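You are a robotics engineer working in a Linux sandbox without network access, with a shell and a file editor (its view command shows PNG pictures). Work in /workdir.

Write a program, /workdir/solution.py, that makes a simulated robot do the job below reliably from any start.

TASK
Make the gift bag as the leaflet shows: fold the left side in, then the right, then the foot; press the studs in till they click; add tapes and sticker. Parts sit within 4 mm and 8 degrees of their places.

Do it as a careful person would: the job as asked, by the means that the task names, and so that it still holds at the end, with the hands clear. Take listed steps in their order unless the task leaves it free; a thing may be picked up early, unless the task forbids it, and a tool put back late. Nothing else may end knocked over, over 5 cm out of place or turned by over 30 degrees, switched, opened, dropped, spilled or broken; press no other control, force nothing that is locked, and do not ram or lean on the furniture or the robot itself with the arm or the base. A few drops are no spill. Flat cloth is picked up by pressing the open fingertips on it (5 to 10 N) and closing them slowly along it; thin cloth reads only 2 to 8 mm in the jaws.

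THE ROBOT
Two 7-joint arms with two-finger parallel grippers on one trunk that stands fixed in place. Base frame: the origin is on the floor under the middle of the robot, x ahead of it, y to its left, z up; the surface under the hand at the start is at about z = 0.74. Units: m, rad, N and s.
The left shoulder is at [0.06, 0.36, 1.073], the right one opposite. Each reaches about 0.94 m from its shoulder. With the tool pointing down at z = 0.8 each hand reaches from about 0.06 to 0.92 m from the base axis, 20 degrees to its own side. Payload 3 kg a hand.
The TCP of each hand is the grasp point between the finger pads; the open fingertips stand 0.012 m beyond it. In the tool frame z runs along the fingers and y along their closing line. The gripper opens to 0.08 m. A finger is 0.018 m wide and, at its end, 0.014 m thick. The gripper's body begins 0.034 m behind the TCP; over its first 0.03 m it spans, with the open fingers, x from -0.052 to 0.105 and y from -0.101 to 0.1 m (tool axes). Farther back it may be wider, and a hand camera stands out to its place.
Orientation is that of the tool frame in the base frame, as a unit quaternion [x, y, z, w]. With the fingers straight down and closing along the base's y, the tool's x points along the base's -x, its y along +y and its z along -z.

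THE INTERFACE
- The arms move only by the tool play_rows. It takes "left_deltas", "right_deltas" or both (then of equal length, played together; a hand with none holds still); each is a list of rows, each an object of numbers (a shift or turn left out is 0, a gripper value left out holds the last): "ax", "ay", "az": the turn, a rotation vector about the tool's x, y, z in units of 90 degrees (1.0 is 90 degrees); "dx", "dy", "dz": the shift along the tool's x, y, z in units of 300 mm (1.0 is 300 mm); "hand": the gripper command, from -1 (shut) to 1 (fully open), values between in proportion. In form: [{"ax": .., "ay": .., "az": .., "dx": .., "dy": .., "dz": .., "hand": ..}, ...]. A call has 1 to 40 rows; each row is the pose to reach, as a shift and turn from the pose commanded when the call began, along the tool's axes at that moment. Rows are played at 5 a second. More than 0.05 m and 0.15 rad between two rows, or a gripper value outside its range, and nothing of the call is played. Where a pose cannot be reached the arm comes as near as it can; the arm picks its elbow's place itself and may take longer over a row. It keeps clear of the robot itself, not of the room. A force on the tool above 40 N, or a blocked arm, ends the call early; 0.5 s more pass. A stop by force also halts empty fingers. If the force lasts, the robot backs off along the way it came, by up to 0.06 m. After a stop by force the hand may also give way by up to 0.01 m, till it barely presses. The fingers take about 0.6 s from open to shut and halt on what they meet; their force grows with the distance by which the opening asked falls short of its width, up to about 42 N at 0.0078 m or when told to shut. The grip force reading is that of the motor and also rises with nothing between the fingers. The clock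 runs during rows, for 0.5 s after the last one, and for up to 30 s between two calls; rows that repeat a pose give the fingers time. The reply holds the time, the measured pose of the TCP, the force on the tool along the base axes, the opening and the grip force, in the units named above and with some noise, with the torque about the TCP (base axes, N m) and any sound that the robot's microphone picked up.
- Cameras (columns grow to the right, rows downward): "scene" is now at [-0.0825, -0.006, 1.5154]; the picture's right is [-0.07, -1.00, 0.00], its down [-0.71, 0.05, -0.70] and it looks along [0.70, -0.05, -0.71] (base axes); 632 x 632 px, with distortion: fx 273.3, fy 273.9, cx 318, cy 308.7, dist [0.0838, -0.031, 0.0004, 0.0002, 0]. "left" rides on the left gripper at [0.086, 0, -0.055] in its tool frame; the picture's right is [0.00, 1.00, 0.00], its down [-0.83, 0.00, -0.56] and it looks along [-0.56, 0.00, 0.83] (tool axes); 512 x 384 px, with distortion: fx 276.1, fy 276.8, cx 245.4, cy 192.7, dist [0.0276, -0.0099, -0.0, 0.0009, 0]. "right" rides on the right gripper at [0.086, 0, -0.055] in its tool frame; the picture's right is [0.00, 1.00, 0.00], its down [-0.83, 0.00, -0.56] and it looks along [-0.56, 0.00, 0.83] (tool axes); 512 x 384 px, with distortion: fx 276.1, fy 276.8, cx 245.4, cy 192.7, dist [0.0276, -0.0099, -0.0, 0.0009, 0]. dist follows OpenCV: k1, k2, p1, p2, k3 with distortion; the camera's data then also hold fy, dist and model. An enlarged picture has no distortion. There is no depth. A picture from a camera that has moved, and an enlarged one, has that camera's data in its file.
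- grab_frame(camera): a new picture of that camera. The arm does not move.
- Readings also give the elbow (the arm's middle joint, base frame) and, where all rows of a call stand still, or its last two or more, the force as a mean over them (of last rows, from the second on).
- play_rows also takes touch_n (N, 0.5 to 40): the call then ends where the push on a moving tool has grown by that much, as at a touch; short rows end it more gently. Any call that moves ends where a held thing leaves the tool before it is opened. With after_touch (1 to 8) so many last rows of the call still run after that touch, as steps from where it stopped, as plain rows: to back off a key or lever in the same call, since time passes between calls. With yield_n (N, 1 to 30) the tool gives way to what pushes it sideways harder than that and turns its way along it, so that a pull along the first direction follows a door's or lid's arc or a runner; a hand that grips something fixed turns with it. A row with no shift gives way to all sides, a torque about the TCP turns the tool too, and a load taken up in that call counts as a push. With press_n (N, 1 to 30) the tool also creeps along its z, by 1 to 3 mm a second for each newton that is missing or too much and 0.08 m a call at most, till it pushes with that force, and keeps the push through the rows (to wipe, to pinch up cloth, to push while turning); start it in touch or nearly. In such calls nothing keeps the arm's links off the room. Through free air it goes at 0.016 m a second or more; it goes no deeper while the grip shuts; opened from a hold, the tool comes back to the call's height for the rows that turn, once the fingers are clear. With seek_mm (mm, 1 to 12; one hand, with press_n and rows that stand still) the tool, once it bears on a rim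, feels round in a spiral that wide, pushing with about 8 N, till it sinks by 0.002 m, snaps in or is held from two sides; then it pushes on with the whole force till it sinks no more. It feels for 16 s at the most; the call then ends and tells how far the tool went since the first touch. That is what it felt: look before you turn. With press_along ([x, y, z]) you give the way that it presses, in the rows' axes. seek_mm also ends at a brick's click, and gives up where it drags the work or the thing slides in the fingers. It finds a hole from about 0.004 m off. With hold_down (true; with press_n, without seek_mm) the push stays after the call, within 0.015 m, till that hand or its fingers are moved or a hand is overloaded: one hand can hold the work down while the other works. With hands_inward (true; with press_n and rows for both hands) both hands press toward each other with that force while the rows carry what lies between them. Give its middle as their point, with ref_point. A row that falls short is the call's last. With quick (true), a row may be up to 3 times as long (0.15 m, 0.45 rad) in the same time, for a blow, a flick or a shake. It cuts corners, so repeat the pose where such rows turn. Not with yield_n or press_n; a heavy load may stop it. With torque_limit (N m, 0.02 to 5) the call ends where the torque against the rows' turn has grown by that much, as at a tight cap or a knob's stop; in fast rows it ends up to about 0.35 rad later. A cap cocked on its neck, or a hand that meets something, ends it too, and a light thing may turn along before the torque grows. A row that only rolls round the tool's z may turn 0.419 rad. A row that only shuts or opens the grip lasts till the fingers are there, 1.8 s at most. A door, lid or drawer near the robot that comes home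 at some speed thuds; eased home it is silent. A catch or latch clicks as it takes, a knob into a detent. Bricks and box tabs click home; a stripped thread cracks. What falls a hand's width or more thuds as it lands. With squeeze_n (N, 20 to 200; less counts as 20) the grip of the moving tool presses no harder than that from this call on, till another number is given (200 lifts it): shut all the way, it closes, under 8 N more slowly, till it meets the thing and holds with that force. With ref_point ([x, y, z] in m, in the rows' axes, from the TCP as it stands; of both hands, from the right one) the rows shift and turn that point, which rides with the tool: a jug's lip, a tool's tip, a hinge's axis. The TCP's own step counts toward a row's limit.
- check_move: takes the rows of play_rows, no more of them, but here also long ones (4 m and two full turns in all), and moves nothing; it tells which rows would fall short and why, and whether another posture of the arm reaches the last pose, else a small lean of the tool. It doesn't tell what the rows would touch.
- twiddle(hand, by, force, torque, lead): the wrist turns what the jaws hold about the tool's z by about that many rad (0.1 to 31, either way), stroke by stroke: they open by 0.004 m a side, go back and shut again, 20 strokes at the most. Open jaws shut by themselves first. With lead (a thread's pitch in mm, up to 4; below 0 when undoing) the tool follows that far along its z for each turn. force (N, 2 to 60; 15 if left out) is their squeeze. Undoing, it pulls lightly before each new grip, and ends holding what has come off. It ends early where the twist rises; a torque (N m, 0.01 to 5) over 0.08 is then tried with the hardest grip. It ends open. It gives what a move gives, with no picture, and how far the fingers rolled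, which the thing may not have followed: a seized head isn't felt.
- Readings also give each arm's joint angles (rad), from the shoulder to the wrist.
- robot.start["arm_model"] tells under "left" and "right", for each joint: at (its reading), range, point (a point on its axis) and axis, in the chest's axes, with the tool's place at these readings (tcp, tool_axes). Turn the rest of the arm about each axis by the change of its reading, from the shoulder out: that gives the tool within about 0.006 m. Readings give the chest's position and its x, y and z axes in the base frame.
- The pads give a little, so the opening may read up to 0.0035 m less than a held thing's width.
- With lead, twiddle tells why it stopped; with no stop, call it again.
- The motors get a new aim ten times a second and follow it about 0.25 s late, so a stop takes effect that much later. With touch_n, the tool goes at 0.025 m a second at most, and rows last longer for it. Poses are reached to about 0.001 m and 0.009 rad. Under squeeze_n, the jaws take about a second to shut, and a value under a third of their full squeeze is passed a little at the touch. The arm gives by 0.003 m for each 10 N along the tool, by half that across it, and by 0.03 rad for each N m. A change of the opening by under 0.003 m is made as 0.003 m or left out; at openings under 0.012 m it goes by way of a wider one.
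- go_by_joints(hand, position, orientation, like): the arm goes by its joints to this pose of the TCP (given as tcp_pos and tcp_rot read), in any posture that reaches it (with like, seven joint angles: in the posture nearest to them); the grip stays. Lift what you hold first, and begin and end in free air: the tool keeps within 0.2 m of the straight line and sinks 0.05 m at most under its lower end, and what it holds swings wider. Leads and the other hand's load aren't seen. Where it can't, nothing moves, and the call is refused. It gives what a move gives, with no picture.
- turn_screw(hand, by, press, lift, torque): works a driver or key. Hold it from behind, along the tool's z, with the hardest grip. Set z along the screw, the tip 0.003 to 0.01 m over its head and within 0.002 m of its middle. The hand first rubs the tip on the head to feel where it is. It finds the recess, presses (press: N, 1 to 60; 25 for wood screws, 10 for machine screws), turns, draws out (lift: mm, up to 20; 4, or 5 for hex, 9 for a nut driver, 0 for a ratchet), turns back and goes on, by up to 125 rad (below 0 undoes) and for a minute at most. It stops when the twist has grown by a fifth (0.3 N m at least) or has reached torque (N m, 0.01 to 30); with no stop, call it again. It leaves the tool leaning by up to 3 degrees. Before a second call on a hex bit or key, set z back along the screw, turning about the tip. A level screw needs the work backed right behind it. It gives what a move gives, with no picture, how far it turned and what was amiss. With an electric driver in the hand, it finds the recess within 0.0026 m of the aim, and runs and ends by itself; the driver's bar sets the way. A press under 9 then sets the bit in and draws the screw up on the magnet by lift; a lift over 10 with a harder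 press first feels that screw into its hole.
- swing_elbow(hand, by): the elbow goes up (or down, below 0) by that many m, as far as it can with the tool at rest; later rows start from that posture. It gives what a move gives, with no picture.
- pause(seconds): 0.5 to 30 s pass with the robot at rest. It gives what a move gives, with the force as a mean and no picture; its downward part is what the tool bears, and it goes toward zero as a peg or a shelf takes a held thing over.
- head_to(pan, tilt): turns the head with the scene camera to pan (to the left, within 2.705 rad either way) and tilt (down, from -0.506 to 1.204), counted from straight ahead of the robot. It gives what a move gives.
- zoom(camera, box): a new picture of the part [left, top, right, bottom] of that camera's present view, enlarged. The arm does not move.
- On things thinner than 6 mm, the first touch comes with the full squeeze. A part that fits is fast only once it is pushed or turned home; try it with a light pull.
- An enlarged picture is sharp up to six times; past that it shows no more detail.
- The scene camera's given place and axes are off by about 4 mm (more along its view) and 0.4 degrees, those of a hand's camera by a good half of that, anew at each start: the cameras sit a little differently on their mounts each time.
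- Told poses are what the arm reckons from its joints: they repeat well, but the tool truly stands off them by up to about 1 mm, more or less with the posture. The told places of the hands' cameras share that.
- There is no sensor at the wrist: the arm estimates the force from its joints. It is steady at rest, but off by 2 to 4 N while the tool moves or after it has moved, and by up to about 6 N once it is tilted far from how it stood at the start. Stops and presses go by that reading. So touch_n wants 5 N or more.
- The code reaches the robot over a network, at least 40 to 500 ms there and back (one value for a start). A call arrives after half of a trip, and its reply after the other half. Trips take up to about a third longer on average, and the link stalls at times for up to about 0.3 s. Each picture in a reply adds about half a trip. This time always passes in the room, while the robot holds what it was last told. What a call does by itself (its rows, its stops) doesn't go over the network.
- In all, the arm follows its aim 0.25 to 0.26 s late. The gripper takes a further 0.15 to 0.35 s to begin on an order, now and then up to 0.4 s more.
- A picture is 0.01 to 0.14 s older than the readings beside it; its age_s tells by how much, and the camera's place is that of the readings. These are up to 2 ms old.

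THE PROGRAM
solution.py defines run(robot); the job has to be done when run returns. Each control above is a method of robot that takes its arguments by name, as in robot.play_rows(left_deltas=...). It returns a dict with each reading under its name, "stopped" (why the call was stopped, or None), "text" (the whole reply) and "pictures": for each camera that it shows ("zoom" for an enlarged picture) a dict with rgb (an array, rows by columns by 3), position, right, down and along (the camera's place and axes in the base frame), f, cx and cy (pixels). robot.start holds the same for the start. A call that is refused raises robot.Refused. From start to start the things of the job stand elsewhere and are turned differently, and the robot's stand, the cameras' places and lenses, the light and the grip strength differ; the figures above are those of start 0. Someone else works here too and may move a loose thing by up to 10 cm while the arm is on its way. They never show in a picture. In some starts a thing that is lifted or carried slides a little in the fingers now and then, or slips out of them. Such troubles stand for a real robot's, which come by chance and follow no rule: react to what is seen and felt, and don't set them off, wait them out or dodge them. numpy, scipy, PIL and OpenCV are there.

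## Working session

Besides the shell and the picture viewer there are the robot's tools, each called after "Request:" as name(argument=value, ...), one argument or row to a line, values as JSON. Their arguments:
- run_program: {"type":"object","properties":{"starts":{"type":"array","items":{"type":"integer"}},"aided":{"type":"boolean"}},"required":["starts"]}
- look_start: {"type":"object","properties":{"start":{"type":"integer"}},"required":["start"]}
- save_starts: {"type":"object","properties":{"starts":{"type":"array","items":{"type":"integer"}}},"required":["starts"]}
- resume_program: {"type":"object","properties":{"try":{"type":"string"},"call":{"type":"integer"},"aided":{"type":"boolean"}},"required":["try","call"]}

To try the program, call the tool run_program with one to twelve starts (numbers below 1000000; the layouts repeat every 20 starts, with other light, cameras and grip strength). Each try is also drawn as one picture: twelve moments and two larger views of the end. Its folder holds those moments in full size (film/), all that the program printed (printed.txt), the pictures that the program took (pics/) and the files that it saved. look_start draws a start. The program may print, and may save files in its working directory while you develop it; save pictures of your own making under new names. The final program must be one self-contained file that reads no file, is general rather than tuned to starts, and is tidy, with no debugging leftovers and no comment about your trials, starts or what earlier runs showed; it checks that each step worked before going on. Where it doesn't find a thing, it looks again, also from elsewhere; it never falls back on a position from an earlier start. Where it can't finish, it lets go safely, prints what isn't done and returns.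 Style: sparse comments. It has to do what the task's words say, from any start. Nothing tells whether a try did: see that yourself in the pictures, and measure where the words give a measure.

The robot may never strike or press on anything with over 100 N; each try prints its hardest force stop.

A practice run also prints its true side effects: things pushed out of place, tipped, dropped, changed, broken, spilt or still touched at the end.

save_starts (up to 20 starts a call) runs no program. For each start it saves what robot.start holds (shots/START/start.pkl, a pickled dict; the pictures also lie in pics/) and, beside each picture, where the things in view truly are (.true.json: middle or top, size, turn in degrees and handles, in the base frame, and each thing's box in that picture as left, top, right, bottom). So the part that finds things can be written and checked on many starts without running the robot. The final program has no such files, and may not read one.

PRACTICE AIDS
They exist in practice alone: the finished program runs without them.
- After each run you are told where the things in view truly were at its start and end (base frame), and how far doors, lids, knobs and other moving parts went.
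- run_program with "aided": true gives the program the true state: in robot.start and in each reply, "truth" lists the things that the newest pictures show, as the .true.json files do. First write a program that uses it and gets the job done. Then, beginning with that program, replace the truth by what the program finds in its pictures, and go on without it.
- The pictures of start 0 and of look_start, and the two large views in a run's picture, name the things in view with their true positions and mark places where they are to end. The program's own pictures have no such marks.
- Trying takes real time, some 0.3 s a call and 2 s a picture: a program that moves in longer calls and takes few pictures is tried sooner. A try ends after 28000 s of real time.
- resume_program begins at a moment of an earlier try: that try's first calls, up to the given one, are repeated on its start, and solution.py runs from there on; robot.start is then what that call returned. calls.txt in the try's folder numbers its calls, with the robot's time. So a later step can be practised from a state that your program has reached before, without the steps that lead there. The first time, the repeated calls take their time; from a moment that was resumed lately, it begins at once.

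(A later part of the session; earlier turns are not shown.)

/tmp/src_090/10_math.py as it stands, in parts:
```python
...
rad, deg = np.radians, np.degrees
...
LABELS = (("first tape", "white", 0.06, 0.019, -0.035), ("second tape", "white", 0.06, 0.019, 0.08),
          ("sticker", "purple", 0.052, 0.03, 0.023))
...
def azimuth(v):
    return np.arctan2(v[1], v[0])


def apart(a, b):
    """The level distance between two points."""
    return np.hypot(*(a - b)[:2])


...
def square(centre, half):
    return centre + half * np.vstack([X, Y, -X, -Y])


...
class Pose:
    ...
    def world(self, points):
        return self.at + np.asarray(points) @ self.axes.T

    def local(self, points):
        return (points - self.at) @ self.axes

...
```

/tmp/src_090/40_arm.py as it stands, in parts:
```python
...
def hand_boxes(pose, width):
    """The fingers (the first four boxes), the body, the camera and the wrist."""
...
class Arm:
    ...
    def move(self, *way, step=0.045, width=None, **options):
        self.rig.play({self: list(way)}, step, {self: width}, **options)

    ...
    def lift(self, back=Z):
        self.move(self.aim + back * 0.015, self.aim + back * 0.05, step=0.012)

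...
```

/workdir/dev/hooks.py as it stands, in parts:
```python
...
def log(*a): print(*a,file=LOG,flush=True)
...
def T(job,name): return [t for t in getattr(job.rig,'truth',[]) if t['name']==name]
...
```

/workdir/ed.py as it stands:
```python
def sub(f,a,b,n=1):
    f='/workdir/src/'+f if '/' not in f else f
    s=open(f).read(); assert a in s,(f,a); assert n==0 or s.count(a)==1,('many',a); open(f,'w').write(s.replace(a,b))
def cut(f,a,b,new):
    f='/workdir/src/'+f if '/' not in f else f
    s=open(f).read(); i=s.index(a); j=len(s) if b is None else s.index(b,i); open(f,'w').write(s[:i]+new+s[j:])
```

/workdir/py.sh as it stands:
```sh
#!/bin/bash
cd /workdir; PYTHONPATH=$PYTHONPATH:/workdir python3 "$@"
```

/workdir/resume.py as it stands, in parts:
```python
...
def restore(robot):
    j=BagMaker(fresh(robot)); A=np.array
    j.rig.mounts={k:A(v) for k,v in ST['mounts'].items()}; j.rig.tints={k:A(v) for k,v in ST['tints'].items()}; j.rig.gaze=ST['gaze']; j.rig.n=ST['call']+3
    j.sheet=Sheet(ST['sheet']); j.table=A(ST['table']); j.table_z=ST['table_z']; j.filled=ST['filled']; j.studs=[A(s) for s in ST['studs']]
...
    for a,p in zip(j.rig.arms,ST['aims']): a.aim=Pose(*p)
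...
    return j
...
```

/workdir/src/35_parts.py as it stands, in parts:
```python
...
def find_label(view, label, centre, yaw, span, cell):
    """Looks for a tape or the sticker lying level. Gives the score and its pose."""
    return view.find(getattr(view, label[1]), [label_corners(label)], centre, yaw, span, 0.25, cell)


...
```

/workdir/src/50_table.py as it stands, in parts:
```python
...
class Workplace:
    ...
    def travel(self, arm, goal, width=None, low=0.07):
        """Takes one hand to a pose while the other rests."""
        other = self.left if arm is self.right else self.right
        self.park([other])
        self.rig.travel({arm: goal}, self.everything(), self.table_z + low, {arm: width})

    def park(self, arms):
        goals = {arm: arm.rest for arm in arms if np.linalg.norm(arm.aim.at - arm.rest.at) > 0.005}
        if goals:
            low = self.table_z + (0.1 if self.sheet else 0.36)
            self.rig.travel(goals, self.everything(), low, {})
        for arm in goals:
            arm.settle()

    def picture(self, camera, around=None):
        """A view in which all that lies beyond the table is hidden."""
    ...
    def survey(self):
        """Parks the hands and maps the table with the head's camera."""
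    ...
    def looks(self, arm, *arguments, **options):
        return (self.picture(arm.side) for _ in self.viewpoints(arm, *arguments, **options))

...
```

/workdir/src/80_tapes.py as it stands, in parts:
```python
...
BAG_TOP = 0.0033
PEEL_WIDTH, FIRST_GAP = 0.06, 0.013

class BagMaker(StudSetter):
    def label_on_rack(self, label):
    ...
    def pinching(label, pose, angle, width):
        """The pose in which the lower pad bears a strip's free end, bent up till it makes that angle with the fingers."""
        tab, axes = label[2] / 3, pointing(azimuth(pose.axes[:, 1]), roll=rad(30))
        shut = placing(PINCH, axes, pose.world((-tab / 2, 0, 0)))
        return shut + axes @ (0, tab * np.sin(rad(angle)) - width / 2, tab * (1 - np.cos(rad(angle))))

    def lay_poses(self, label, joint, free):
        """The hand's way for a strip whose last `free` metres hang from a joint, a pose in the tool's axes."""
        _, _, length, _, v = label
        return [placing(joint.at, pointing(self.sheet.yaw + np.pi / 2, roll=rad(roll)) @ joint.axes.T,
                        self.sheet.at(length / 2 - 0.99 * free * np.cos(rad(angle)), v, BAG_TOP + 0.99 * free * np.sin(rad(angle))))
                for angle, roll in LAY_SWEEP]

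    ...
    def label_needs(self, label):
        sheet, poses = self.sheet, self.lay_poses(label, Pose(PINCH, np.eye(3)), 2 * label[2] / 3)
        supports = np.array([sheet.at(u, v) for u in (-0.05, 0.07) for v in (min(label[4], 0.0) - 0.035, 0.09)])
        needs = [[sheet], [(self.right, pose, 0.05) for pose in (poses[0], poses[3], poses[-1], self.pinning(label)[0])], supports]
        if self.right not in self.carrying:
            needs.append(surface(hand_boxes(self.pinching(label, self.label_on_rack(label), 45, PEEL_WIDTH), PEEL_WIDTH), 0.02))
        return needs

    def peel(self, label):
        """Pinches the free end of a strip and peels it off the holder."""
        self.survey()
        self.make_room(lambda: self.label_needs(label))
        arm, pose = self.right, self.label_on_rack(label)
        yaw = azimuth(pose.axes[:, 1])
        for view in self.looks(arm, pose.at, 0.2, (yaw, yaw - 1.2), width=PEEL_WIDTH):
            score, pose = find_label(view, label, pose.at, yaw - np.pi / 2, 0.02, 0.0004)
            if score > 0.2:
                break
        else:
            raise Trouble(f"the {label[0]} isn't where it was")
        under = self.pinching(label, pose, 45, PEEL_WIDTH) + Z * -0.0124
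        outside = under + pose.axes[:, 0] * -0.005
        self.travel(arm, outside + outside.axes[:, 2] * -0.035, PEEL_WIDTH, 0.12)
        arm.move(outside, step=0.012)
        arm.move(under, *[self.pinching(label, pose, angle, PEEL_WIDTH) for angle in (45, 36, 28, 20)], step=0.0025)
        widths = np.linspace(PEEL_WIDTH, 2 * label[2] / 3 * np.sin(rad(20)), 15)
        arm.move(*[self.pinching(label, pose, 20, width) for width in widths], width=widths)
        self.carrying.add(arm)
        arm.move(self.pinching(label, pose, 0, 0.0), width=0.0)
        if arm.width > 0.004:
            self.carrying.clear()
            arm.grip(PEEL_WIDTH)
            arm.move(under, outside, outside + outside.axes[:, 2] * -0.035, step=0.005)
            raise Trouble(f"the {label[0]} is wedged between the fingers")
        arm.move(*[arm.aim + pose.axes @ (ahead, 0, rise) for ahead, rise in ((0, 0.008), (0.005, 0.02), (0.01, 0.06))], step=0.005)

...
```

```bash
cd /workdir && cat src/50_table.py src/55_loose.py
```

```text
# ---------------------------------------------------------------- keeping track of the table

GAZES = ((0.0, 0.9), (0.0, 0.75), (0.25, 0.9), (-0.25, 0.9))


class Workplace:
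    """Knows where things lie, looks at them, and moves the hands among them."""

    def __init__(self, robot):
        self.rig = Rig(robot)
        self.left, self.right = self.rig.arms
        self.table_z, self.table, self.overview = TABLE_Z, None, None
        self.sheet, self.fixtures, self.studs = None, {}, []
        self.unsure_flap, self.held = None, None
        self.filled, self.laid, self.carrying, self.flaws = [], [], set(), []

    def fixed(self):
        """Points on the fixtures, on the strips' free ends and on the wall behind the table."""
        boxes = list(self.fixtures.values())
        if "tape holder" in self.fixtures:
            boxes.append(Box(self.fixtures["tape holder"].pose, (-0.052, -0.08, RACK_TOP), (0.0, 0.08, RACK_TOP)))
        back = self.table[:, 0].max() + 0.01
        wall = Box(Pose(Z * self.table_z, np.eye(3)), (back, -0.7, 0.0), (back, 0.7, 0.45))
        return np.vstack([box.points(0.012) for box in boxes] + [wall.points(0.04)])

    def obstacles(self, but=None):
        studs = [Stud(place).points() for place in self.studs if but is None or apart(place, but) > 0.012]
        return np.vstack([self.fixed()] + studs)

    def bag_boxes(self, sheet):
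        frame = Pose(sheet.centre, np.c_[sheet.u, sheet.v, Z])
        return sheet.boxes() + [Box(frame, (u - 0.007, v - 0.007, 0), (u + 0.007, v + 0.007, 0.015)) for u, v in self.filled]

    def everything(self):
        if self.sheet is None:
            return NO_POINTS
        return np.vstack([self.obstacles(), surface(self.bag_boxes(self.sheet))])

    def travel(self, arm, goal, width=None, low=0.07):
        """Takes one hand to a pose while the other rests."""
        other = self.left if arm is self.right else self.right
        self.park([other])
        self.rig.travel({arm: goal}, self.everything(), self.table_z + low, {arm: width})

    def park(self, arms):
        goals = {arm: arm.rest for arm in arms if np.linalg.norm(arm.aim.at - arm.rest.at) > 0.005}
        if goals:
            low = self.table_z + (0.1 if self.sheet else 0.36)
            self.rig.travel(goals, self.everything(), low, {})
        for arm in goals:
            arm.settle()

    def picture(self, camera, around=None):
        """A view in which all that lies beyond the table is hidden."""
        view = self.rig.picture(camera, around)
        rows, columns = np.indices(view.hidden.shape)[:, ::4, ::4]
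        ground = view.meet(view.rays(np.dstack([columns, rows]).astype(float)), self.table_z)
        beyond = (depth_in(self.table, ground) < 0).reshape(rows.shape).astype(np.uint8)
        view.hidden |= cv2.resize(beyond, view.hidden.shape[::-1], interpolation=cv2.INTER_NEAREST) > 0
        return view

    def survey(self):
        """Parks the hands and maps the table with the head's camera."""
        self.park(self.rig.arms)
        for gaze in GAZES:
            self.rig.turn_head(gaze)
            view = self.overview = self.rig.picture("scene", WORK_AREA)
            self.table = find_table(view, self.table_z)
            view.hidden = view.hidden | ~view.cover([self.table], 1)
            if self.locate_sheet(view):
                break
        else:
            raise Trouble("the sheet isn't to be seen")
        unseen = view.hidden
        view.hidden = unseen | view.cover(self.sheet.faces(), 2)
        for name in FIXTURES:
            box = find_fixture(view, name, self.table_z, self.fixtures.get(name))
            if box:
                self.fixtures[name] = box
                view.hidden |= view.cover([box.points()], 1)
        view.hidden = unseen
        self.studs = []
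        self.note_studs(view, 0.3)
        if len(self.studs) + len(self.filled) < len(STUD_PLACES):
            near_holder = list(product(self.sheet.centre[0] + np.array([-0.15, 0.15]), (-0.2, 0.48), [self.table_z]))
            self.note_studs(self.picture("scene", np.array(near_holder)), 0.15)

    def locate_sheet(self, view):
        if self.sheet is None:
            anywhere = [Sheet([*WORK_AREA.mean(0)[:2], self.table_z + 0.001, yaw, *OPEN_ANGLES]) for yaw in (-np.pi / 2, np.pi / 2)]
            searches = [(anywhere, 0.5, np.pi / 2)]
        else:
            flap = self.unsure_flap
            states = [self.sheet] if flap is None else [self.sheet.bent(flap, a) for a in (OPEN_ANGLES[flap], 1.8, 2.55, 3.05)]
            searches = [(states, 0.13, 0.56), (states, 0.45, 1.2)]
        for guesses, span, swing in searches:
            sheet, share = find_sheet(view, guesses, span, swing)
            if self.unsure_flap is not None:
                sheet, share = fit_sheet([view], read_angle([view], sheet, self.unsure_flap))
            if share > 0.4:
                self.sheet = sheet
                return True
        return False

    def note_studs(self, view, least):
        """Adds the loose studs that a view shows."""
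        printed = [box for name, box in self.fixtures.items() if name != "tape holder"]
        for place, _ in gold_patches(view, self.table_z + 0.009, least):
            known = self.studs + [self.sheet.at(u, v) for u, v in self.filled]
            if (depth_in(self.table, place) > 0 and all(apart(place, spot) > 0.015 for spot in known)
                    and not any(box.blocks(view.eye.at, place[None], -0.002 * (box.low[1] < 0))[0] for box in printed)):
                self.studs.append(place)

    def viewpoint(self, arm, target, distance, yaw, taken=()):
        """A free pose near that yaw from which the hand's camera has the target in its middle, or None."""
        cloud = self.everything()
        for change, pitch, factor in sorted(product((0, -0.25, 0.25, -0.5, 0.5), (0, -0.2, 0.2, -0.4), (1.0, 1.2)),
                                            key=lambda option: abs(option[0]) + abs(option[1]) + option[2]):
            pose = placing(CAMERA.world(Z * distance * factor), pointing(yaw + change, pitch), target)
            if (arm.slack(pose) > 0.02 and arm.can_turn(pose) and clearance(hand_boxes(pose, WIDE), cloud) > 0.02
                    and all(abs(wrap(yaw + change - other)) > 0.6 for other in taken)):
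                return pose
        return None

    def viewpoints(self, arm, target, distance, yaws, width=None):
        """Takes a hand in turn to each side of a target that it can get to."""
        taken = []
        for yaw in yaws:
            pose = self.viewpoint(arm, target, distance, yaw, taken)
            if pose is not None:
                self.travel(arm, pose, width)
                taken.append(arm.yaw(pose))
                yield pose

    def looks(self, arm, *arguments, **options):
        return (self.picture(arm.side) for _ in self.viewpoints(arm, *arguments, **options))

    def calibrate(self):
        """Finds how the three cameras sit and how high the table is, by looking at the sheet from all sides."""
        self.survey()
        sheet = self.sheet
        views = [self.picture("scene", np.vstack(sheet.faces()) + 0.2 * (np.vstack(sheet.faces()) - sheet.centre))]
        for arm in self.rig.arms:
            views += self.looks(arm, sheet.centre, 0.3, arm.sign * np.array([-1.2, 0.0, 1.2]), width=WIDE)
        mounts, sheet, shares = fit_mounts(views, sheet)
        if len(mounts) < 3 or min(shares) < 0.45:
            raise Trouble("the views of the sheet don't agree")
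        self.rig.mounts, self.sheet, self.table_z = mounts, sheet, sheet.centre[2] - 0.001

    def refit(self, views, reaches=(0.012, 0.005, 0.0025)):
        """Corrects the sheet's place from close views."""
        sheet, share = fit_sheet(views, self.sheet, reaches)
        if share < 0.45:
            raise Trouble("the sheet isn't where it was")
        self.sheet = sheet

    def sheet_in_place(self, arm):
        seen, share = fit_sheet([self.picture(arm.side)], self.sheet, (0.005, 0.0025))
        return share > 0.45 and apart(seen.centre, self.sheet.centre) < 0.006

    def confirm_sheet(self, arm):
        if not self.sheet_in_place(arm):
            raise Trouble("the sheet has moved")

    def free_shift(self, cloud, sheets, hands, supports, clutter=NO_POINTS):
        """The shortest shift of the sheet that leaves room for a step. Gives it, its cost, and the room as things are.

        The step takes the sheet through `sheets` and the arms through `hands` (arm, pose, width); `supports` must stay on the table.
        """
        crowd = np.vstack([cloud, clutter])
        own, swept = self.bag_boxes(self.sheet), [box for sheet in sheets for box in self.bag_boxes(sheet)]
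        tools = [box for _, pose, width in hands for box in hand_boxes(pose, width)]

        def room(shift, floor):
            margin = min([depth_in(self.table, supports + shift).min() - 0.01] + [arm.slack(pose + shift) for arm, pose, _ in hands])
            for boxes, points in ((swept, crowd - shift), (tools, cloud - shift)):
                for box in boxes:
                    if margin < floor:
                        return margin
                    margin = min(margin, box.gap(points))
            return margin

        best, least = np.zeros(3), np.inf
        snug = min(clearance(own, cloud), 0.004) - 0.001
        for shift in sorted((X * x + Y * y for x, y in product(np.arange(-20, 21) / 100, np.arange(-30, 31) / 100)), key=np.linalg.norm):
            length = np.linalg.norm(shift)
            if length > least:
                break
            cost = length + 12 * max(0.022 - room(shift, 0.022 - (least - length) / 12), 0.0)
            if cost < least and all(clearance(own, cloud - shift * part) >= snug for part in (0.15, 0.3, 0.5, 0.75)):
                best, least = shift, cost
        return best, least, room(np.zeros(3), -1.0)

    def drag(self, shift):
        """Slides the sheet along the table under shut fingertips."""
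        layers = 0.0013 * np.sum(self.sheet.angles > 2.0)
        touch = placing(Z * TIP, pointing(), self.sheet.at(0, -0.005, layers))
        arm = max((arm for arm in self.rig.arms if arm not in self.carrying),
                  key=lambda arm: min(arm.slack(touch), arm.slack(touch + shift)))
        self.travel(arm, touch + Z * 0.09, 0.0)
        self.refit([self.picture(arm.side)])
        arm.press(touch, 15.0)
        arm.move(arm.aim + shift * 1.08, step=0.012)
        arm.lift()
        self.sheet = self.sheet.moved(self.sheet.centre + shift, self.sheet.yaw)
        self.survey()


# ---------------------------------------------------------------- loose studs

STUD_WIDTH = 0.024
RESTING_TILTS = rad([0, 33, -33, 92, -92, 180])


class Tidier(Workplace):
    def examine(self, near):
        """Looks closely at a stud from two sides or more."""
        self.studs = [place for place in self.studs if apart(place, near) > 0.012] + [near]
        views, places, screens = [], [], self.sheet.boxes()[:3] + list(self.fixtures.values())
        for _ in self.viewpoints(self.left, near, 0.19, (0.0, -1.3, 1.3, -2.5), STUD_WIDTH):
            view = self.picture("left", square(near, 0.04))
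            found = [place for place, _ in gold_patches(view, near[2], 0.4) if apart(place, near) < 0.035]
            if found:
                views, places = views[-2:] + [view], places[-2:] + [min(found, key=lambda place: apart(place, near))]
                near = self.studs[-1] = crossing([view.eye.at for view in views], places, near)
                stud = fit_stud(views, near, screens) if len(views) > 1 else None
                if stud:
                    self.studs[-1] = stud.centre
                    return self.at_rest(stud)
            elif depth_in(self.table, near) < 0 or clearance(screens, near[None]) > 0.04:
                break
        self.studs.pop()
        raise Trouble("the stud isn't to be seen there")

    def at_rest(self, stud):
        """Rounds a stud's tilt and height to those at which it can lie on a level."""
        tilt = min(RESTING_TILTS, key=lambda tilt: abs(tilt - stud.tilt))
        if abs(tilt - stud.tilt) > rad(13) or self.on_flap(stud):
            return stud
        stud = Stud(stud.centre, Z * np.cos(tilt) + heading(azimuth(stud.axis)) * np.sin(tilt))
        floor = self.table_z + 0.001 * (depth_in(self.sheet.faces()[3], stud.centre) > 0)
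        rise = stud.centre[2] - stud.extent(-Z) - floor
        return Stud(stud.centre - Z * rise * (abs(rise) < 0.0025), stud.axis)

    def on_flap(self, stud):
        spots = [(box, box.pose.local(stud.centre)) for box, angle in zip(self.sheet.boxes(), self.sheet.angles) if angle < 1.0]
        return any(np.all((spot > box.low + 0.002 * Z) & (spot < box.high + 0.012 * Z)) for box, spot in spots)

    def grasp_plan(self, stud, clutter=NO_POINTS):
        """The best pose in which to take a stud by its head, and the room that it leaves."""
        if abs(stud.axis[2]) > 0.999:
            yaws = [(yaw, 0.0005 * abs(yaw)) for yaw in np.arange(-30, 13) * np.pi / 24]
        else:
            yaws = [(azimuth(-stud.axis), 0.0), (azimuth(stud.axis), 0.005)]
        cloud = np.vstack([self.obstacles(but=stud.centre), surface(self.sheet.boxes()[:3], 0.006), clutter])
        cloud = cloud[(cloud[:, 2] > stud.centre[2] - 0.003) & (np.linalg.norm(cloud - stud.centre, axis=1) < 0.25)]
        # The wrist turns a stud farthest that is held off the middle, and an inverted one only if taken with the camera low.
        best_across, best_pitch = -0.0025 * (stud.tilt > rad(20)), rad(-15) * (stud.tilt > rad(150))
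        options = []
        for (yaw, penalty), pitch, across in product(yaws, rad([0, -8, 8, -15, 15, -24, 24]), (-0.004, -0.0025, 0, 0.0025, 0.004)):
            below = stud.extent(-Z) - 0.0005 - (0.009 + np.sign(pitch) * across) * abs(np.sin(pitch))
            depth = max(0.008, TIP - below / np.cos(pitch))
            penalty += 0.02 * abs(pitch - best_pitch) + 0.6 * abs(across - best_across) + (depth - 0.008)
            options.append((penalty, placing((across, 0, depth), pointing(yaw, pitch), stud.centre)))
        best, least = None, np.inf
        for penalty, pose in sorted(options, key=lambda option: option[0]):
            if penalty < least and self.left.can_turn(pose):
                room = min(self.left.slack(pose), *(clearance(hand_boxes(pose + pose.axes[:, 2] * -lift, STUD_WIDTH), cloud)
                                                    for lift in (0.0, 0.02)))
                cost = penalty + np.interp(room, (-1.0, 0.002, 0.008), (4.0, 0.005, 0.0))
                if cost < least:
                    best, least = (pose, room), cost
        if best is None:
            raise Trouble("the hand can't turn to the stud")
        return best

    def pick(self, stud):
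        arm, (pose, room) = self.left, self.grasp_plan(stud)
        if room < 0.001 and self.free_from_sheet(stud):
            stud = self.examine(stud.centre)
            pose, room = self.grasp_plan(stud)
        back = -pose.axes[:, 2]
        self.travel(arm, pose + back * 0.055, STUD_WIDTH, 0.06)
        view = self.picture("left")
        if not any(apart(place, stud.centre) < 0.005 for place, _ in gold_patches(view, stud.centre[2], 0.3)):
            raise Trouble("the stud has gone")
        arm.move(pose + back * 0.015, step=0.02)
        idle = arm.load
        arm.move(pose, step=0.006)
        if arm.load - idle > 9.0:
            raise Trouble("the fingers bear on something beside the stud")
        arm.grip(0.0)
        self.studs = [place for place in self.studs if apart(place, stud.centre) > 0.012]
        self.held = Stud(pose.local(stud.centre) * (1, 0, 1), stud.axis @ pose.axes * (1, 0, 1))
        arm.lift(back)
        if not self.holds_stud():
            raise Trouble("the fingers missed the stud")
        if self.on_flap(stud) and not self.sheet_in_place(arm):
            arm.move(pose, step=0.006)
            self.release_stud()
            raise Trouble("the stud is caught in the flap")

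    def release_stud(self):
        self.left.grip(STUD_WIDTH)
        self.held = None
        self.left.lift()

    def holds_stud(self):
        if not 0.008 < self.left.width < 0.018:
            self.held = None
        return self.held is not None

    def free_from_sheet(self, stud):
        """Drags the sheet off a stud that it crowds. Tells whether it did."""
        if depth_in(self.sheet.faces()[3], stud.centre) > -0.02 or stud.centre[2] > self.table_z + 0.013:
            return False
        column = np.vstack([stud.centre + 0.02 * heading(k) + Z * h for k in np.arange(12) * np.pi / 6 for h in np.arange(5) / 100])
        shift, _, room = self.free_shift(self.obstacles(), [self.sheet], [], self.sheet.points(3, 0.5 * Sheet.PANEL), column)
        if room > 0.005 or not shift.any():
            return False
        self.drag(shift)
        return True

    def righting_pitch(self):
        """The tool's pitch at which the held stud stands upright."""
        return wrap(np.arctan2(self.held.axis[0], -self.held.axis[2]), rad(30))

    def set_aside(self, righting=True):
        """Sets the held stud firmly down on a free spot, as near to upright as the wrist can bring it. Gives the spot."""
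        arm, held = self.left, self.held
        pitches = [pitch for pitch in self.righting_pitch() - RESTING_TILTS if righting and rad(-33) < pitch < rad(75)]
        pitch = min(pitches[0], rad(52)) if pitches else 0.0
        axes = pointing(np.pi / 2 if pitch > rad(26) else 0.0, pitch)
        height = self.table_z + Stud(Z, axes @ held.axis).extent(-Z) - 0.0017
        cloud, holder = self.everything(), self.fixtures.get("stud holder")
        remote = max(self.sheet.centre[1] + 0.3, holder.pose.at[1] + 0.07 if holder else 0.0)

        def cost(spot):
            pose = placing(held.centre, axes, spot)
            room = min(np.hypot(*(cloud - spot)[:, :2].T).min() - 0.035, depth_in(self.table, spot) - 0.08, arm.slack(pose) - 0.03,
                       clearance(hand_boxes(pose, STUD_WIDTH), cloud))
            return apart(spot, arm.aim.at) + 30 * max(0.015 - room, 0.0) + 3 * max(remote - spot[1], 0.0) + (not arm.can_turn(pose))

        spot = min((np.array([x, y, height]) for x, y in product(np.arange(0.36, 0.8, 0.02), np.arange(0.1, 0.45, 0.02))), key=cost)
        pose = placing(held.centre, axes, spot)
        self.travel(arm, pose + Z * 0.035, low=0.05)
        arm.move(pose + Z * 0.008, step=0.012)
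        arm.move(pose, step=0.002)
        self.release_stud()
        self.studs.append(spot + Z * 0.002)
        return self.studs[-1]

    def make_room(self, needs):
        """Clears studs away and drags the sheet till `needs()`, the last arguments of free_shift, are met."""
        for _ in range(10):
            crowding = [place for place in self.studs if max(depth_in(face, place) for face in self.sheet.faces()) > -0.02]
            crowding.sort(key=lambda place: apart(place, self.sheet.centre))
            if not crowding:
                shift, cost, room = self.free_shift(self.obstacles(), *needs())
                if room > 0.01:
                    return
                if self.studs and cost > self.free_shift(self.fixed(), *needs())[1] + 0.08:
                    crowding = sorted(self.studs, key=lambda place: -self.free_shift(
                        np.vstack([self.fixed(), Stud(place).points()]), *needs())[1])
                elif np.linalg.norm(shift) > 0.008:
                    self.drag(shift)
                elif room > 0.002:
                    return
                else:
                    break
            if crowding:
                self.pick(self.examine(crowding[0]))
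                self.set_aside()
                self.survey()
        raise Trouble("there is no room round the sheet")
```

```bash
cd /workdir && cat src/35_parts.py src/60_fold.py src/70_studs.py; cat dev/bench.py resume.py
```

```text
# ---------------------------------------------------------------- the other things on the table

RACK_TOP = 0.045
# Colour, and the box in the thing's own axes: tilt, low corner and high corner.
FIXTURES = {"leaflet": ("foreign", rad(-30), (-0.21, 0, 0), (0.21, 0, 0.305)),
            "stud holder": ("wood", 0.0, (-0.018, -0.07, 0), (0.018, 0.07, 0.016)),
            "tape holder": ("foreign", 0.0, (-0.025, -0.095, 0), (0.025, 0.095, RACK_TOP))}


def find_fixture(view, name, table_z, last=None):
    """The thing's box, or None. It is sought near its last place if it has one."""
    colour, tilt, low, high = FIXTURES[name]
    solid = Box(Pose(np.zeros(3), turn(X * tilt)), low, high).points()
    centre, span = (WORK_AREA.mean(0), 0.6) if last is None else (last.pose.at, 0.14)
    centre, yaw, swing = np.r_[centre[:2], table_z], -np.pi / 2, np.pi / 2
    for _ in range(2):
        score, pose = view.find(getattr(view, colour), [solid], centre, yaw, span, swing, 0.002)
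        centre, yaw, span, swing = pose.at, wrap(azimuth(pose.axes[:, 0]), -np.pi / 2), 0.05, 0.3
    return Box(Pose(centre, pose.axes @ turn(X * tilt)), low, high) if score > 0.08 else None


def find_table(view, table_z):
    """The outline of the table's top, as far as it is in view."""
    bare = ((view.foreign < 0.4) & (view.light > 0.45) & ~view.hidden).astype(np.uint8)
    patches = blobs(cv2.morphologyEx(bare, cv2.MORPH_OPEN, disc(9)), 1500)
    if not patches:
        raise Trouble("the table isn't in view")
    hull = cv2.convexHull(np.vstack([patch for patch in patches if len(patch) > 0.2 * len(patches[0])]).astype(np.float32))
    outline = view.meet(view.rays(cv2.approxPolyDP(hull, 2.0, True)[:, 0]), table_z)
    # The near edge's face has the top's colour.
    return outline + X * 0.012 * (outline[:, :1] < outline[:, 0].min() + 0.08)


def label_corners(label):
    _, _, length, width, _ = label
    return np.array(list(product((-length / 2, length / 2), (-width / 2, width / 2), [0.0])))


def find_label(view, label, centre, yaw, span, cell):
    """Looks for a tape or the sticker lying level. Gives the score and its pose."""
    return view.find(getattr(view, label[1]), [label_corners(label)], centre, yaw, span, 0.25, cell)


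class Stud:
    """The middle of a stud's head, and its axis from the pin to the top."""

    PROFILE = np.array([(0.9, -9.0), (1.6, -8.0), (6.8, -5.0), (7.0, -4.5), (7.0, 2.5), (6.5, 3.7), (5.2, 4.5), (0, 5.0)]) / 1000

    def __init__(self, centre, axis=Z):
        self.centre, self.axis = np.array(centre, float), unit(axis)
        self.tilt = np.arccos(np.clip(self.axis[2], -1, 1))

    def extent(self, directions):
        """How far it reaches from the head's middle in each direction."""
        along = (directions @ self.axis)[..., None]
        return (self.PROFILE[:, 0] * np.sqrt(np.maximum(1 - along ** 2, 0)) + self.PROFILE[:, 1] * along).max(-1)

    def points(self):
        return self.centre + 0.007 * np.array([heading(a) + Z * h for a in np.arange(8) * np.pi / 4 for h in (-0.7, 0.7)])


def gold_patches(view, level, least):
    """Patches of gold that cover at least that share of a stud, each with its place on a level."""
    found = []
    for patch in blobs(cv2.morphologyEx((view.gold > 0.5).astype(np.uint8) * ~view.hidden, cv2.MORPH_CLOSE, disc(3)), 6):
        place = view.meet(view.rays(patch.mean(0)), level)[0]
        if least < len(patch) / (np.pi * (0.007 * view.scale(place)) ** 2) < 4:
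            found.append((place, patch))
    return found


def stud_outline(view, near, screens):
    """The normals of planes through the camera that graze a stud, save where one of the boxes screens it."""
    patches = [item for item in gold_patches(view, near[2], 0.3) if apart(item[0], near) < 0.02]
    if not patches:
        return NO_POINTS
    place, patch = min(patches, key=lambda item: apart(item[0], near))
    ways = np.array([heading(a)[:2] for a in np.arange(48) * np.pi / 24])
    steps = np.linspace(-0.001, 0.003, 41) * view.scale(place)
    lines = patch[np.argmax(patch @ ways.T, axis=0)][:, None] + ways[:, None] * steps[:, None]
    # Its wall mirrors the table, so the edge lies where the last of the yellow fades.
    yellow = view.sample(view.warm + 0.6 * view.green, lines)
    yellow = yellow - yellow[:, -6:].mean(1, keepdims=True) > 0.17
    rim = lines[np.arange(len(ways)), len(steps) - 1 - np.argmax(yellow[:, ::-1], axis=1)]
    rays = view.rays(rim)
    good = yellow.any(1) & view.shows(lines[:, -1])
    for box in screens:
        good &= ~box.blocks(view.eye.at, view.eye.at + rays * (view.eye.local(place)[2] - 0.006), 0.0015)
    planes = np.cross(view.rays(rim + ways[:, ::-1] * (-1, 1)), rays)[good]
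    return planes / np.linalg.norm(planes, axis=1, keepdims=True)


def crispness(view, point, radius):
    """How much fine detail the view shows round a point."""
    scale, grey = view.scale(point), np.log(view.rgb[..., 0] + view.rgb[..., 1] + 30)
    detail = cv2.GaussianBlur(grey, (0, 0), 0.0003 * scale) - cv2.GaussianBlur(grey, (0, 0), 0.0006 * scale)
    spots = np.array([[heading(a)[:2] * r for a in np.arange(40) * np.pi / 20] for r in np.sqrt(np.linspace(0.02, 1, 12))])
    return view.sample(detail, view.project(point) + spots * radius * scale).std()


def fit_stud(views, near, screens):
    """Fits a stud to its silhouettes in close views from different sides. Gives it, or None."""
    outlines = [stud_outline(view, near, screens) for view in views]
    counts = [len(outline) for outline in outlines]
    if sorted(counts)[-2] < 24:
        return None
    normals = np.vstack(outlines)
    eyes = np.repeat([view.eye.at for view in views], counts, axis=0)
    sights = np.repeat([view.eye.axes[:, :2] for view in views], counts, axis=0)

    def stud(x, axes):
        return Stud(near + 0.02 * x[:3], axes @ (x[3], x[4], 0.5))

    def misses(x, axes):
        # The last numbers let each silhouette slide a little in its picture.
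        trial, slides = stud(x, axes), 0.0005 * np.repeat(x[5:].reshape(-1, 2), counts, axis=0)
        centres = trial.centre + np.einsum("nij,nj->ni", sights, slides)
        overlap = np.sum(normals * (centres - eyes), axis=1) + trial.extent(normals)
        return overlap / np.where(overlap > 0, 0.0005, 0.00025)

    fits = []
    for tilt, way in [(0, 0), (np.pi, 0)] + list(product(rad([35, 90, 135]), np.arange(6) * np.pi / 3)):
        axes, x = turn(heading(way) * tilt), np.zeros(5 + 2 * len(views))
        for width in (100.0, 1.5):
            x = solve(lambda x: misses(x, axes), x, width, 4)
        fits.append(((np.sum(np.minimum(misses(x, axes) ** 2, 4)) + x[5:] @ x[5:]) / len(normals), stud(x, axes)))
    misfit, best = min(fits, key=lambda fit: fit[0])
    if abs(best.axis[2]) > 0.7:
        # On end, the outline is nearly the same both ways up; only a pin shows sharp edges on the top.
        top = best.centre + 0.007 * np.sign(best.axis[2]) * best.axis
        inverted = np.mean([crispness(view, top, 0.0026) for view, count in zip(views, counts) if count >= 24]) > 0.045
        misfit, best = min((fit for fit in fits if (fit[1].axis[2] < 0) == inverted), key=lambda fit: fit[0], default=(9.0, None))
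    return best if misfit < 1.2 else None


# ---------------------------------------------------------------- folding

HOLD_WIDTH, LEAN = 0.05, rad(35)
LOW_EDGE, HIGH_EDGE = (-0.009, 0, TIP), (0.009, 0, TIP)
# The fingertip's way round a fold line: degrees and distance.
SIDE_SWEEP = ((8, 0.105), (10, 0.082), (25, 0.078), (45, 0.075), (70, 0.065), (90, 0.055), (110, 0.045), (130, 0.035), (145, 0.03))
FOOT_SWEEP = ((13, 0.055), (20, 0.036), (40, 0.034), (70, 0.032), (90, 0.03), (110, 0.028), (130, 0.025), (145, 0.024))
# For each flap: where the other hand holds, where along the fold line the fingers go, their opening, and how far inside the line they crease.
FOLDS = (((0.06, 0.02, 0.0), (0.0, -0.03), 0.05, 0.004),
         ((-0.055, -0.03, 0.001), (0.0, 0.02), 0.05, 0.0035),
         ((0.01, 0.02, 0.002), (-0.02, 0.0), 0.03, 0.0037))
FOLDED = rad([160, 160, 154])


class Folder(Tidier):
    def turn_plan(self, corner, angle):
        """Pushing a side flap's edge near a corner swings the sheet round a point on its far side."""
        sheet = self.sheet
        pivot = sheet.centre - 0.115 * unit(sheet.at(0.145 * corner[0], HALF_V * corner[1]) - sheet.centre)
        start = sheet.at(0.145 * corner[0], (HALF_V + 0.012) * corner[1], 0.008)
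        angles = np.linspace(-0.05 * np.sign(angle), angle, 2 + int(abs(angle) / 0.12))
        fingers = [placing(Z * TIP, pointing(), pivot + turn(Z * a) @ (start - pivot)) for a in angles]
        sheets = [sheet.moved(pivot + turn(Z * a) @ (sheet.centre - pivot), sheet.yaw + a) for a in np.linspace(0, angle, 4)]
        arm = max(self.rig.arms, key=lambda arm: min(map(arm.slack, fingers)))
        supports = np.array([state.centre + 0.04 * heading(k * np.pi / 2) for state in sheets for k in range(4)])
        return sheets, [(arm, pose, 0.0) for pose in fingers], supports

    def square_up(self):
        """Turns the open sheet till its foot faces the robot."""
        for _ in range(14):
            error = wrap(-np.pi / 2 - self.sheet.yaw)
            if abs(error) < rad(8):
                return
            angle = np.clip(error, -0.62, 0.62)
            corner = min(((side, -side * np.sign(angle)) for side in (-1, 1)),
                         key=lambda corner: self.free_shift(self.fixed(), *self.turn_plan(corner, angle))[1])
            self.make_room(lambda: self.turn_plan(corner, angle))
            sheets, hands, _ = self.turn_plan(corner, angle)
            arm, fingers = hands[0][0], [pose for _, pose, _ in hands]
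            self.travel(arm, fingers[0] + Z * 0.1, 0.0)
            arm.move(fingers[0] + Z * 0.03)
            arm.move(*fingers, step=0.012)
            arm.move(fingers[-2], fingers[-2] + Z * 0.08, step=0.02)
            self.sheet = sheets[-1]
            self.survey()
        raise Trouble("the sheet won't turn")

    def fold_plan(self, flap):
        """The holding and the folding arm, the pose in which the one holds, and the other's poses up to the crease."""
        sheet = self.sheet
        spot, along, _, inset = FOLDS[flap]
        holder, folder = (self.left, self.right) if flap == RIGHT_FLAP else (self.right, self.left)
        hold = placing(LOW_EDGE, pointing(azimuth(-holder.sign * sheet.u), LEAN), sheet.at(*spot))
        hinge, out = sheet.hinge(flap)
        hinge = hinge + sheet.u * along[0] + sheet.v * along[1] + Z * 0.001
        axes = pointing(azimuth(out), LEAN)
        sweep = [placing(HIGH_EDGE, axes, hinge + distance * (out * np.cos(rad(angle)) + Z * np.sin(rad(angle))))
                 for angle, distance in (FOOT_SWEEP if flap == FOOT_FLAP else SIDE_SWEEP)]
        sweep += [placing(LOW_EDGE, axes, hinge - out * reach + Z * height) for reach, height in ((0.01, 0.0055), (inset, 0.0))]
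        return holder, folder, hold, sweep

    def fold_needs(self, flap):
        holder, folder, hold, sweep = self.fold_plan(flap)
        hands = [(holder, hold, HOLD_WIDTH)] + [(folder, pose, FOLDS[flap][2]) for pose in sweep[:2] + sweep[-1:]]
        return [self.sheet], hands, self.sheet.points(3, 0.9 * Sheet.PANEL)

    def fold(self, flap):
        """One hand holds the panel while the other sweeps the flap over and creases it."""
        self.make_room(lambda: self.fold_needs(flap))
        holder, folder, hold, sweep = self.fold_plan(flap)
        out = self.sheet.hinge(flap)[1]
        back = {holder: -holder.sign * self.sheet.u * 0.06 + Z * 0.11, folder: out * 0.01 + Z * 0.11}
        self.rig.travel({holder: hold + back[holder], folder: sweep[0] + back[folder]}, self.everything(), self.table_z + 0.13,
                        {holder: HOLD_WIDTH, folder: FOLDS[flap][2]})
        self.refit([self.picture(arm.side) for arm in (holder, folder)])
        _, _, hold, sweep = self.fold_plan(flap)
        holder.move(hold + Z * 0.02)
        holder.press(hold, 14.0)
        self.confirm_sheet(folder)
        self.unsure_flap = flap
        folder.move(sweep[0] + Z * 0.03)
        folder.move(*sweep[:-1], step=0.008)
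        folder.press(sweep[-1], 25.0)
        self.rig.call("pause", seconds=1.0)
        self.sheet = self.sheet.bent(flap, rad(174))
        for arm, away in ((folder, out * 0.08), (holder, back[holder])):
            arm.move(arm.aim + Z * 0.02, step=0.01)
            arm.move(arm.aim + away * (1, 1, 0) + Z * 0.09)

    def is_folded(self, flap):
        """Looks at how a flap lies; at the foot, whose rise the head can't see, from the side."""
        self.survey()
        if flap == FOOT_FLAP and self.sheet.angles[flap] > 0.85:
            views = list(self.looks(self.left, self.sheet.at(0, -0.06), 0.26, (-0.9, 0.9), width=WIDE))
            self.sheet = self.sheet.bent(flap, rad(166))
            self.refit(views)
            angle = foot_angle(views, self.sheet) if len(views) == 2 else None
            self.sheet = self.sheet.bent(flap, angle or rad(100))
        self.unsure_flap = None
        return self.sheet.angles[flap] > FOLDED[flap]


# ---------------------------------------------------------------- setting the studs

class StudSetter(Folder):
    def find_stud(self):
        """The place of a loose stud; where the head shows none, the hand's camera looks round."""
        if not self.studs:
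            self.survey()
        for u, v in product((-0.25, 0.0, -0.42, 0.22), (0.0, 0.12)):
            if self.studs:
                break
            for view in self.looks(self.left, self.sheet.at(u, v), 0.32, (-1.3, 1.3), width=WIDE):
                self.note_studs(view, 0.2)
        if not self.studs:
            raise Trouble("no loose stud is to be seen")
        return min(self.studs, key=lambda place: apart(place, self.sheet.at(0, -0.09)))

    def fetch_stud(self):
        """Ends with a stud held straight, pin down."""
        place = self.find_stud()
        for _ in range(7):
            self.pick(self.examine(place))
            if abs(self.righting_pitch()) < rad(7) and abs(self.left.aim.axes[2, 0]) < 0.05:
                return
            place = self.set_aside()
        raise Trouble("the stud won't stand upright")

    def stud_pose(self, place, head=(0, 0, 0.008)):
        """The pose in which a held stud's pin meets the socket."""
        return placing(head, pointing(self.sheet.yaw + np.pi / 2), self.sheet.at(*place, 0.0107))

    def stud_needs(self):
        hands = [(self.left, self.stud_pose(place), STUD_WIDTH) for place in STUD_PLACES]
        return [self.sheet], hands, self.sheet.points(3, 0.9 * Sheet.PANEL)

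    def push_home(self, touch):
        """Pushes harder by steps till it clicks. Tells whether it did."""
        arm, clicks, depth = self.left, self.rig.clicks, 0.007
        arm.move(touch + Z * 0.014, step=0.012)
        arm.move(touch + Z * 0.003, step=0.003)
        idle = arm.load
        try:
            while self.rig.clicks == clicks and depth < 0.02 and arm.load - idle < 34:
                arm.move(touch + Z * -depth, step=0.002)
                depth += 0.002
        except Trouble:
            pass
        arm.move(touch + Z * -0.001, step=0.004)
        return self.rig.clicks > clicks

    def set_stud(self, place):
        arm = self.left
        self.make_room(self.stud_needs)
        self.fetch_stud()
        self.travel(arm, self.stud_pose(place, self.held.centre) + Z * 0.05, low=0.06)
        view = self.picture("left")
        self.refit([view])
        if not self.holds_stud():
            raise Trouble("the stud slipped out")
        clicked = self.push_home(self.stud_pose(place, self.held.centre))
        self.release_stud()
        if not clicked:
            stud = self.examine(self.sheet.at(*place, 0.01))
            if apart(stud.centre, self.sheet.at(*place)) > 0.003 or stud.tilt > rad(12):
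                raise Trouble("the stud missed its socket")
            top = placing(Z * TIP, pointing(), stud.centre + Z * 0.005)
            self.travel(arm, top + Z * 0.03, 0.0)
            clicked = self.push_home(top)
            arm.move(top + Z * 0.05)
            if not clicked:
                raise Trouble("the stud doesn't click")
            self.studs.pop()
        self.filled.append(place)
def snap(j,pose,name):
    v=j.rig.picture('right',square(pose.world((-0.012,0,0.006)),0.03))
    cv2.imwrite(name+'.png',cv2.resize(v.rgb[...,::-1].astype(np.uint8),(300,225),interpolation=cv2.INTER_AREA))
    q=min(T(j,'white tape strip')+T(j,'purple sticker'),key=lambda q:apart(np.array(q['centre']),pose.at))
    return '%s %d/%d F%s'%((pose.local(np.array(q['centre']))*1e3).round().astype(int),q['yaw']-deg(azimuth(pose.axes[:,0])),q['tilt'],np.round(j.right.read('contact_force')@pose.axes).astype(int))
def trial(j,label,tag):
    arm,pose=j.right,j.label_on_rack(label); yaw=azimuth(pose.axes[:,1]); o=[]
    view=next(j.looks(arm,pose.at,0.2,(yaw,),width=PEEL_WIDTH))
    score,pose=find_label(view,label,pose.at,yaw-np.pi/2,0.03,0.0004)
    under=j.pinching(label,pose,45,PEEL_WIDTH)+Z*-0.0124; outside=under+pose.axes[:,0]*-0.005
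    j.travel(arm,outside+outside.axes[:,2]*-0.035,PEEL_WIDTH,0.12)
    arm.move(outside,step=0.012); arm.move(under,step=0.0025); o.append(snap(j,pose,tag+'0'))
    arm.move(j.pinching(label,pose,45,PEEL_WIDTH),step=0.0025); o.append(snap(j,pose,tag+'1'))
    arm.move(*[j.pinching(label,pose,a,PEEL_WIDTH) for a in (36,28,20)],step=0.0025); o.append(snap(j,pose,tag+'2'))
    widths=np.linspace(PEEL_WIDTH,2*label[2]/3*np.sin(rad(20)),15)
    arm.move(*[j.pinching(label,pose,20,w) for w in widths],width=widths); o.append(snap(j,pose,tag+'3'))
    try: arm.move(j.pinching(label,pose,0,0.0),width=0.0)
    except Trouble as t: o.append('STOP')
    o.append(snap(j,pose,tag+'4'))
    arm.move(*[j.pinching(label,pose,20,w) for w in widths[::-1]],width=widths[::-1])
    arm.move(*[j.pinching(label,pose,a,PEEL_WIDTH) for a in (28,36,45)],under,outside,outside+pose.axes[:,0]*-0.01,step=0.0025)
    arm.move(arm.aim+outside.axes[:,2]*-0.035); o.append(snap(j,pose,tag+'5'))
    log('B',tag,j.fixtures['tape holder'].pose.local(pose.at)[0].round(4),' | '.join(o))
def run(robot):
    j=restore(robot); j.survey()
    for k in range(3):
        for n,label in enumerate(LABELS[1:]):
            try: trial(j,label,'t%d%d_'%(n,k))
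            except Trouble as t: log('B',t); j.right.lift()
    j.park(j.rig.arms)
# resume.py TRY 'step name' [extra files]: builds a dev solution that goes on from that step; prints the call to resume at
import sys,glob,os
d=glob.glob('/workdir/runs/%s*'%sys.argv[1])[0]
st=[s for s in map(eval,open(d+'/states.txt')) if sys.argv[2] in s['step']][0]
open('/tmp/res.py','w').write(open('/workdir/dev/pre.py').read()+'''
ST=%r
def restore(robot):
    j=BagMaker(fresh(robot)); A=np.array
    j.rig.mounts={k:A(v) for k,v in ST['mounts'].items()}; j.rig.tints={k:A(v) for k,v in ST['tints'].items()}; j.rig.gaze=ST['gaze']; j.rig.n=ST['call']+3
    j.sheet=Sheet(ST['sheet']); j.table=A(ST['table']); j.table_z=ST['table_z']; j.filled=ST['filled']; j.studs=[A(s) for s in ST['studs']]
    j.fixtures={k:Box(Pose(a,b),A(c),A(d)) for k,(a,b,c,d) in ST['fixtures'].items()}; j.carrying={getattr(j,k) for k in ST['carrying']}
    for a,p in zip(j.rig.arms,ST['aims']): a.aim=Pose(*p)
    S=list(j.steps()); S=S[[s[0] for s in S].index(ST['step'].replace('taking','laying')):]; j.steps=lambda:S
    return j
def run(robot): print(restore(robot).make())
'''%st)
os.system('/workdir/build.sh dev/hooks.py /tmp/res.py '+' '.join(sys.argv[3:])); print(os.path.basename(d),st['call'])
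```

```bash
cd /workdir && cat > /tmp/e.py <<'EOF'
from ed import *
f='80_tapes.py'
sub(f,'PEEL_WIDTH, FIRST_GAP = 0.06, 0.013','PEEL_WIDTH, PEEL_ROLL, FIRST_GAP = 0.04, rad(40), 0.013')
sub(f,'roll=rad(30))\n        shut','roll=PEEL_ROLL)\n        shut')
sub(f,'''    def lay_poses(self''','''    def beneath(self, label, pose):
        """The pose from which the lower pad rises under a strip's free end; any shove along the strip would unstick it."""
        rise = label[2] / 3 * (np.cos(PEEL_ROLL) - np.sin(rad(20))) / np.sin(PEEL_ROLL)
        return self.pinching(label, pose, 20, PEEL_WIDTH) + Z * -(rise + 0.004)

    def lay_poses(self''')
sub(f,'hand_boxes(self.pinching(label, self.label_on_rack(label), 45, PEEL_WIDTH), PEEL_WIDTH), 0.02)','hand_boxes(self.beneath(label, self.label_on_rack(label)), PEEL_WIDTH), 0.02)')
sub(f,'under = self.pinching(label, pose, 45, PEEL_WIDTH) + Z * -0.0124','under = self.beneath(label, pose)')
sub(f,'arm.move(under, *[self.pinching(label, pose, angle, PEEL_WIDTH) for angle in (45, 36, 28, 20)], step=0.0025)','arm.move(under, self.pinching(label, pose, 20, PEEL_WIDTH), step=0.0025)')
sub(f,'np.sin(rad(20)), 15)','np.sin(rad(20)), 9)')
EOF
./py.sh /tmp/e.py
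cat > dev/bench.py <<'EOF'
def snap(j,pose,name):
    v=j.rig.picture('right',square(pose.world((-0.012,0,0.006)),0.03))
    cv2.imwrite(name+'.png',cv2.resize(v.rgb[...,::-1].astype(np.uint8),(300,225),interpolation=cv2.INTER_AREA))
    q=min(T(j,'white tape strip')+T(j,'purple sticker'),key=lambda q:apart(np.array(q['centre']),pose.at))
    d=pose.local(np.array(q['centre']))*1e3
    return '%.1f,%.1f/%d'%(d[0],d[2],q['tilt'])
def trial(j,label,tag,off):
    arm,pose=j.right,j.label_on_rack(label); yaw=azimuth(pose.axes[:,1]); o=[]
    view=next(j.looks(arm,pose.at,0.2,(yaw,),width=PEEL_WIDTH))
    score,true=find_label(view,label,pose.at,yaw-np.pi/2,0.03,0.0004)
    pose=true+true.axes@(off[0]/1e3,0,off[1]/1e3)
    under=j.beneath(label,pose); outside=under+pose.axes[:,0]*-0.005
    j.travel(arm,outside+outside.axes[:,2]*-0.035,PEEL_WIDTH,0.12)
    arm.move(outside,step=0.012); arm.move(under,step=0.0025); o.append(snap(j,true,tag+'0')+' %.0fN'%arm.load)
    arm.move(j.pinching(label,pose,20,PEEL_WIDTH),step=0.0025); o.append(snap(j,true,tag+'1'))
    widths=np.linspace(PEEL_WIDTH,2*label[2]/3*np.sin(rad(20)),9)
    arm.move(*[j.pinching(label,pose,20,w) for w in widths],width=widths); o.append(snap(j,true,tag+'2'))
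    arm.move(*[j.pinching(label,pose,20,w) for w in widths[::-1]],width=widths[::-1])
    arm.move(under,outside,outside+pose.axes[:,0]*-0.01,step=0.0025)
    arm.move(arm.aim+outside.axes[:,2]*-0.035); o.append(snap(j,true,tag+'3'))
    log('B',tag,off,' | '.join(o))
def run(robot):
    j=restore(robot); j.survey()
    for k,off in enumerate(((0,0),(1.5,0),(-1.5,0),(0,1.5),(0,-1.5),(2.5,0))):
        for n,label in enumerate(LABELS[1:]):
            try: trial(j,label,'t%d%d_'%(n,k),off)
            except Trouble as t: log('B',t); j.right.lift()
    j.park(j.rig.arms)
EOF
python3 resume.py 075_start53 'taking the first' dev/bench.py
```

```text
1762 solution.py
075_start53 185
```

Request:
resume_program(
  try="075_start53",
  call=185,
  aided=true,
)

```text
start 53: the program ran to its end; ended at 539 s after 175 calls; force stops 0; side effects: none; picture: runs/095_start53/film.png
truly, at the start (base frame, m): printed sheet middle [0.429, -0.097, 0.74], turned -98.0 degrees; white tape strip middle [0.426, -0.386, 0.785], turned -126.0 degrees; white tape strip middle [0.475, -0.422, 0.785], turned -126.0 degrees; purple sticker middle [0.529, -0.458, 0.786], turned -126.0 degrees; gold press stud middle [0.445, 0.17, 0.747], turned -78.0 degrees; gold press stud middle [0.594, -0.089, 0.747], turned 46.0 degrees; gold press stud middle [0.588, -0.131, 0.747], turned 168.0 degrees; printed sheet left flap middle [0.448, 0.025, 0.756], turned to 19.5 degrees (shut 180.0, open 0.0); tape strip holder middle [0.467, -0.441, 0.762], turned -126.0 degrees; printed sheet right flap middle [0.414, -0.22, 0.756], turned to 19.5 degrees (shut 180.0, open 0.0); stud holder middle [0.452, 0.202, 0.748], turned -126.0 degrees; leaflet middle [0.73, -0.129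, 0.873], turned -91.0 degrees; printed sheet foot flap middle [0.303, -0.08, 0.751], turned to 32.0 degrees (shut 180.0, open 0.0)
truly, at the end (base frame, m): printed sheet middle [0.454, -0.067, 0.74], turned -97.0 degrees; white tape strip middle [0.427, -0.386, 0.785], turned -126.0 degrees; white tape strip middle [0.475, -0.422, 0.785], turned -126.0 degrees; purple sticker middle [0.529, -0.458, 0.786], turned -126.0 degrees; gold press stud middle [0.358, -0.11, 0.749], turned -145.0 degrees; gold press stud middle [0.365, -0.055, 0.749], turned 40.0 degrees; gold press stud middle [0.372, -0.001, 0.749], turned 160.0 degrees; tape strip holder middle [0.467, -0.441, 0.762], turned -126.0 degrees; stud holder middle [0.453, 0.203, 0.748], turned -126.0 degrees; box lid middle [0.63, 0.82, 0.897], turned -90.0 degrees
truly, parts that move: printed sheet left flap turns from 180 (shut) to 0 (open) degrees: 19.5 at the start, 19.5 to 179.6 on the way, 179.6 at the end; printed sheet right flap turns from 180 (shut) to 0 (open) degrees: 19.5 at the start, 19.5 to 179.7 on the way, 179.7 at the end; printed sheet foot flap turns from 180 (shut) to 0 (open) degrees: 32 at the start, 32 to 179.6 on the way, 179.6 at the end
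```

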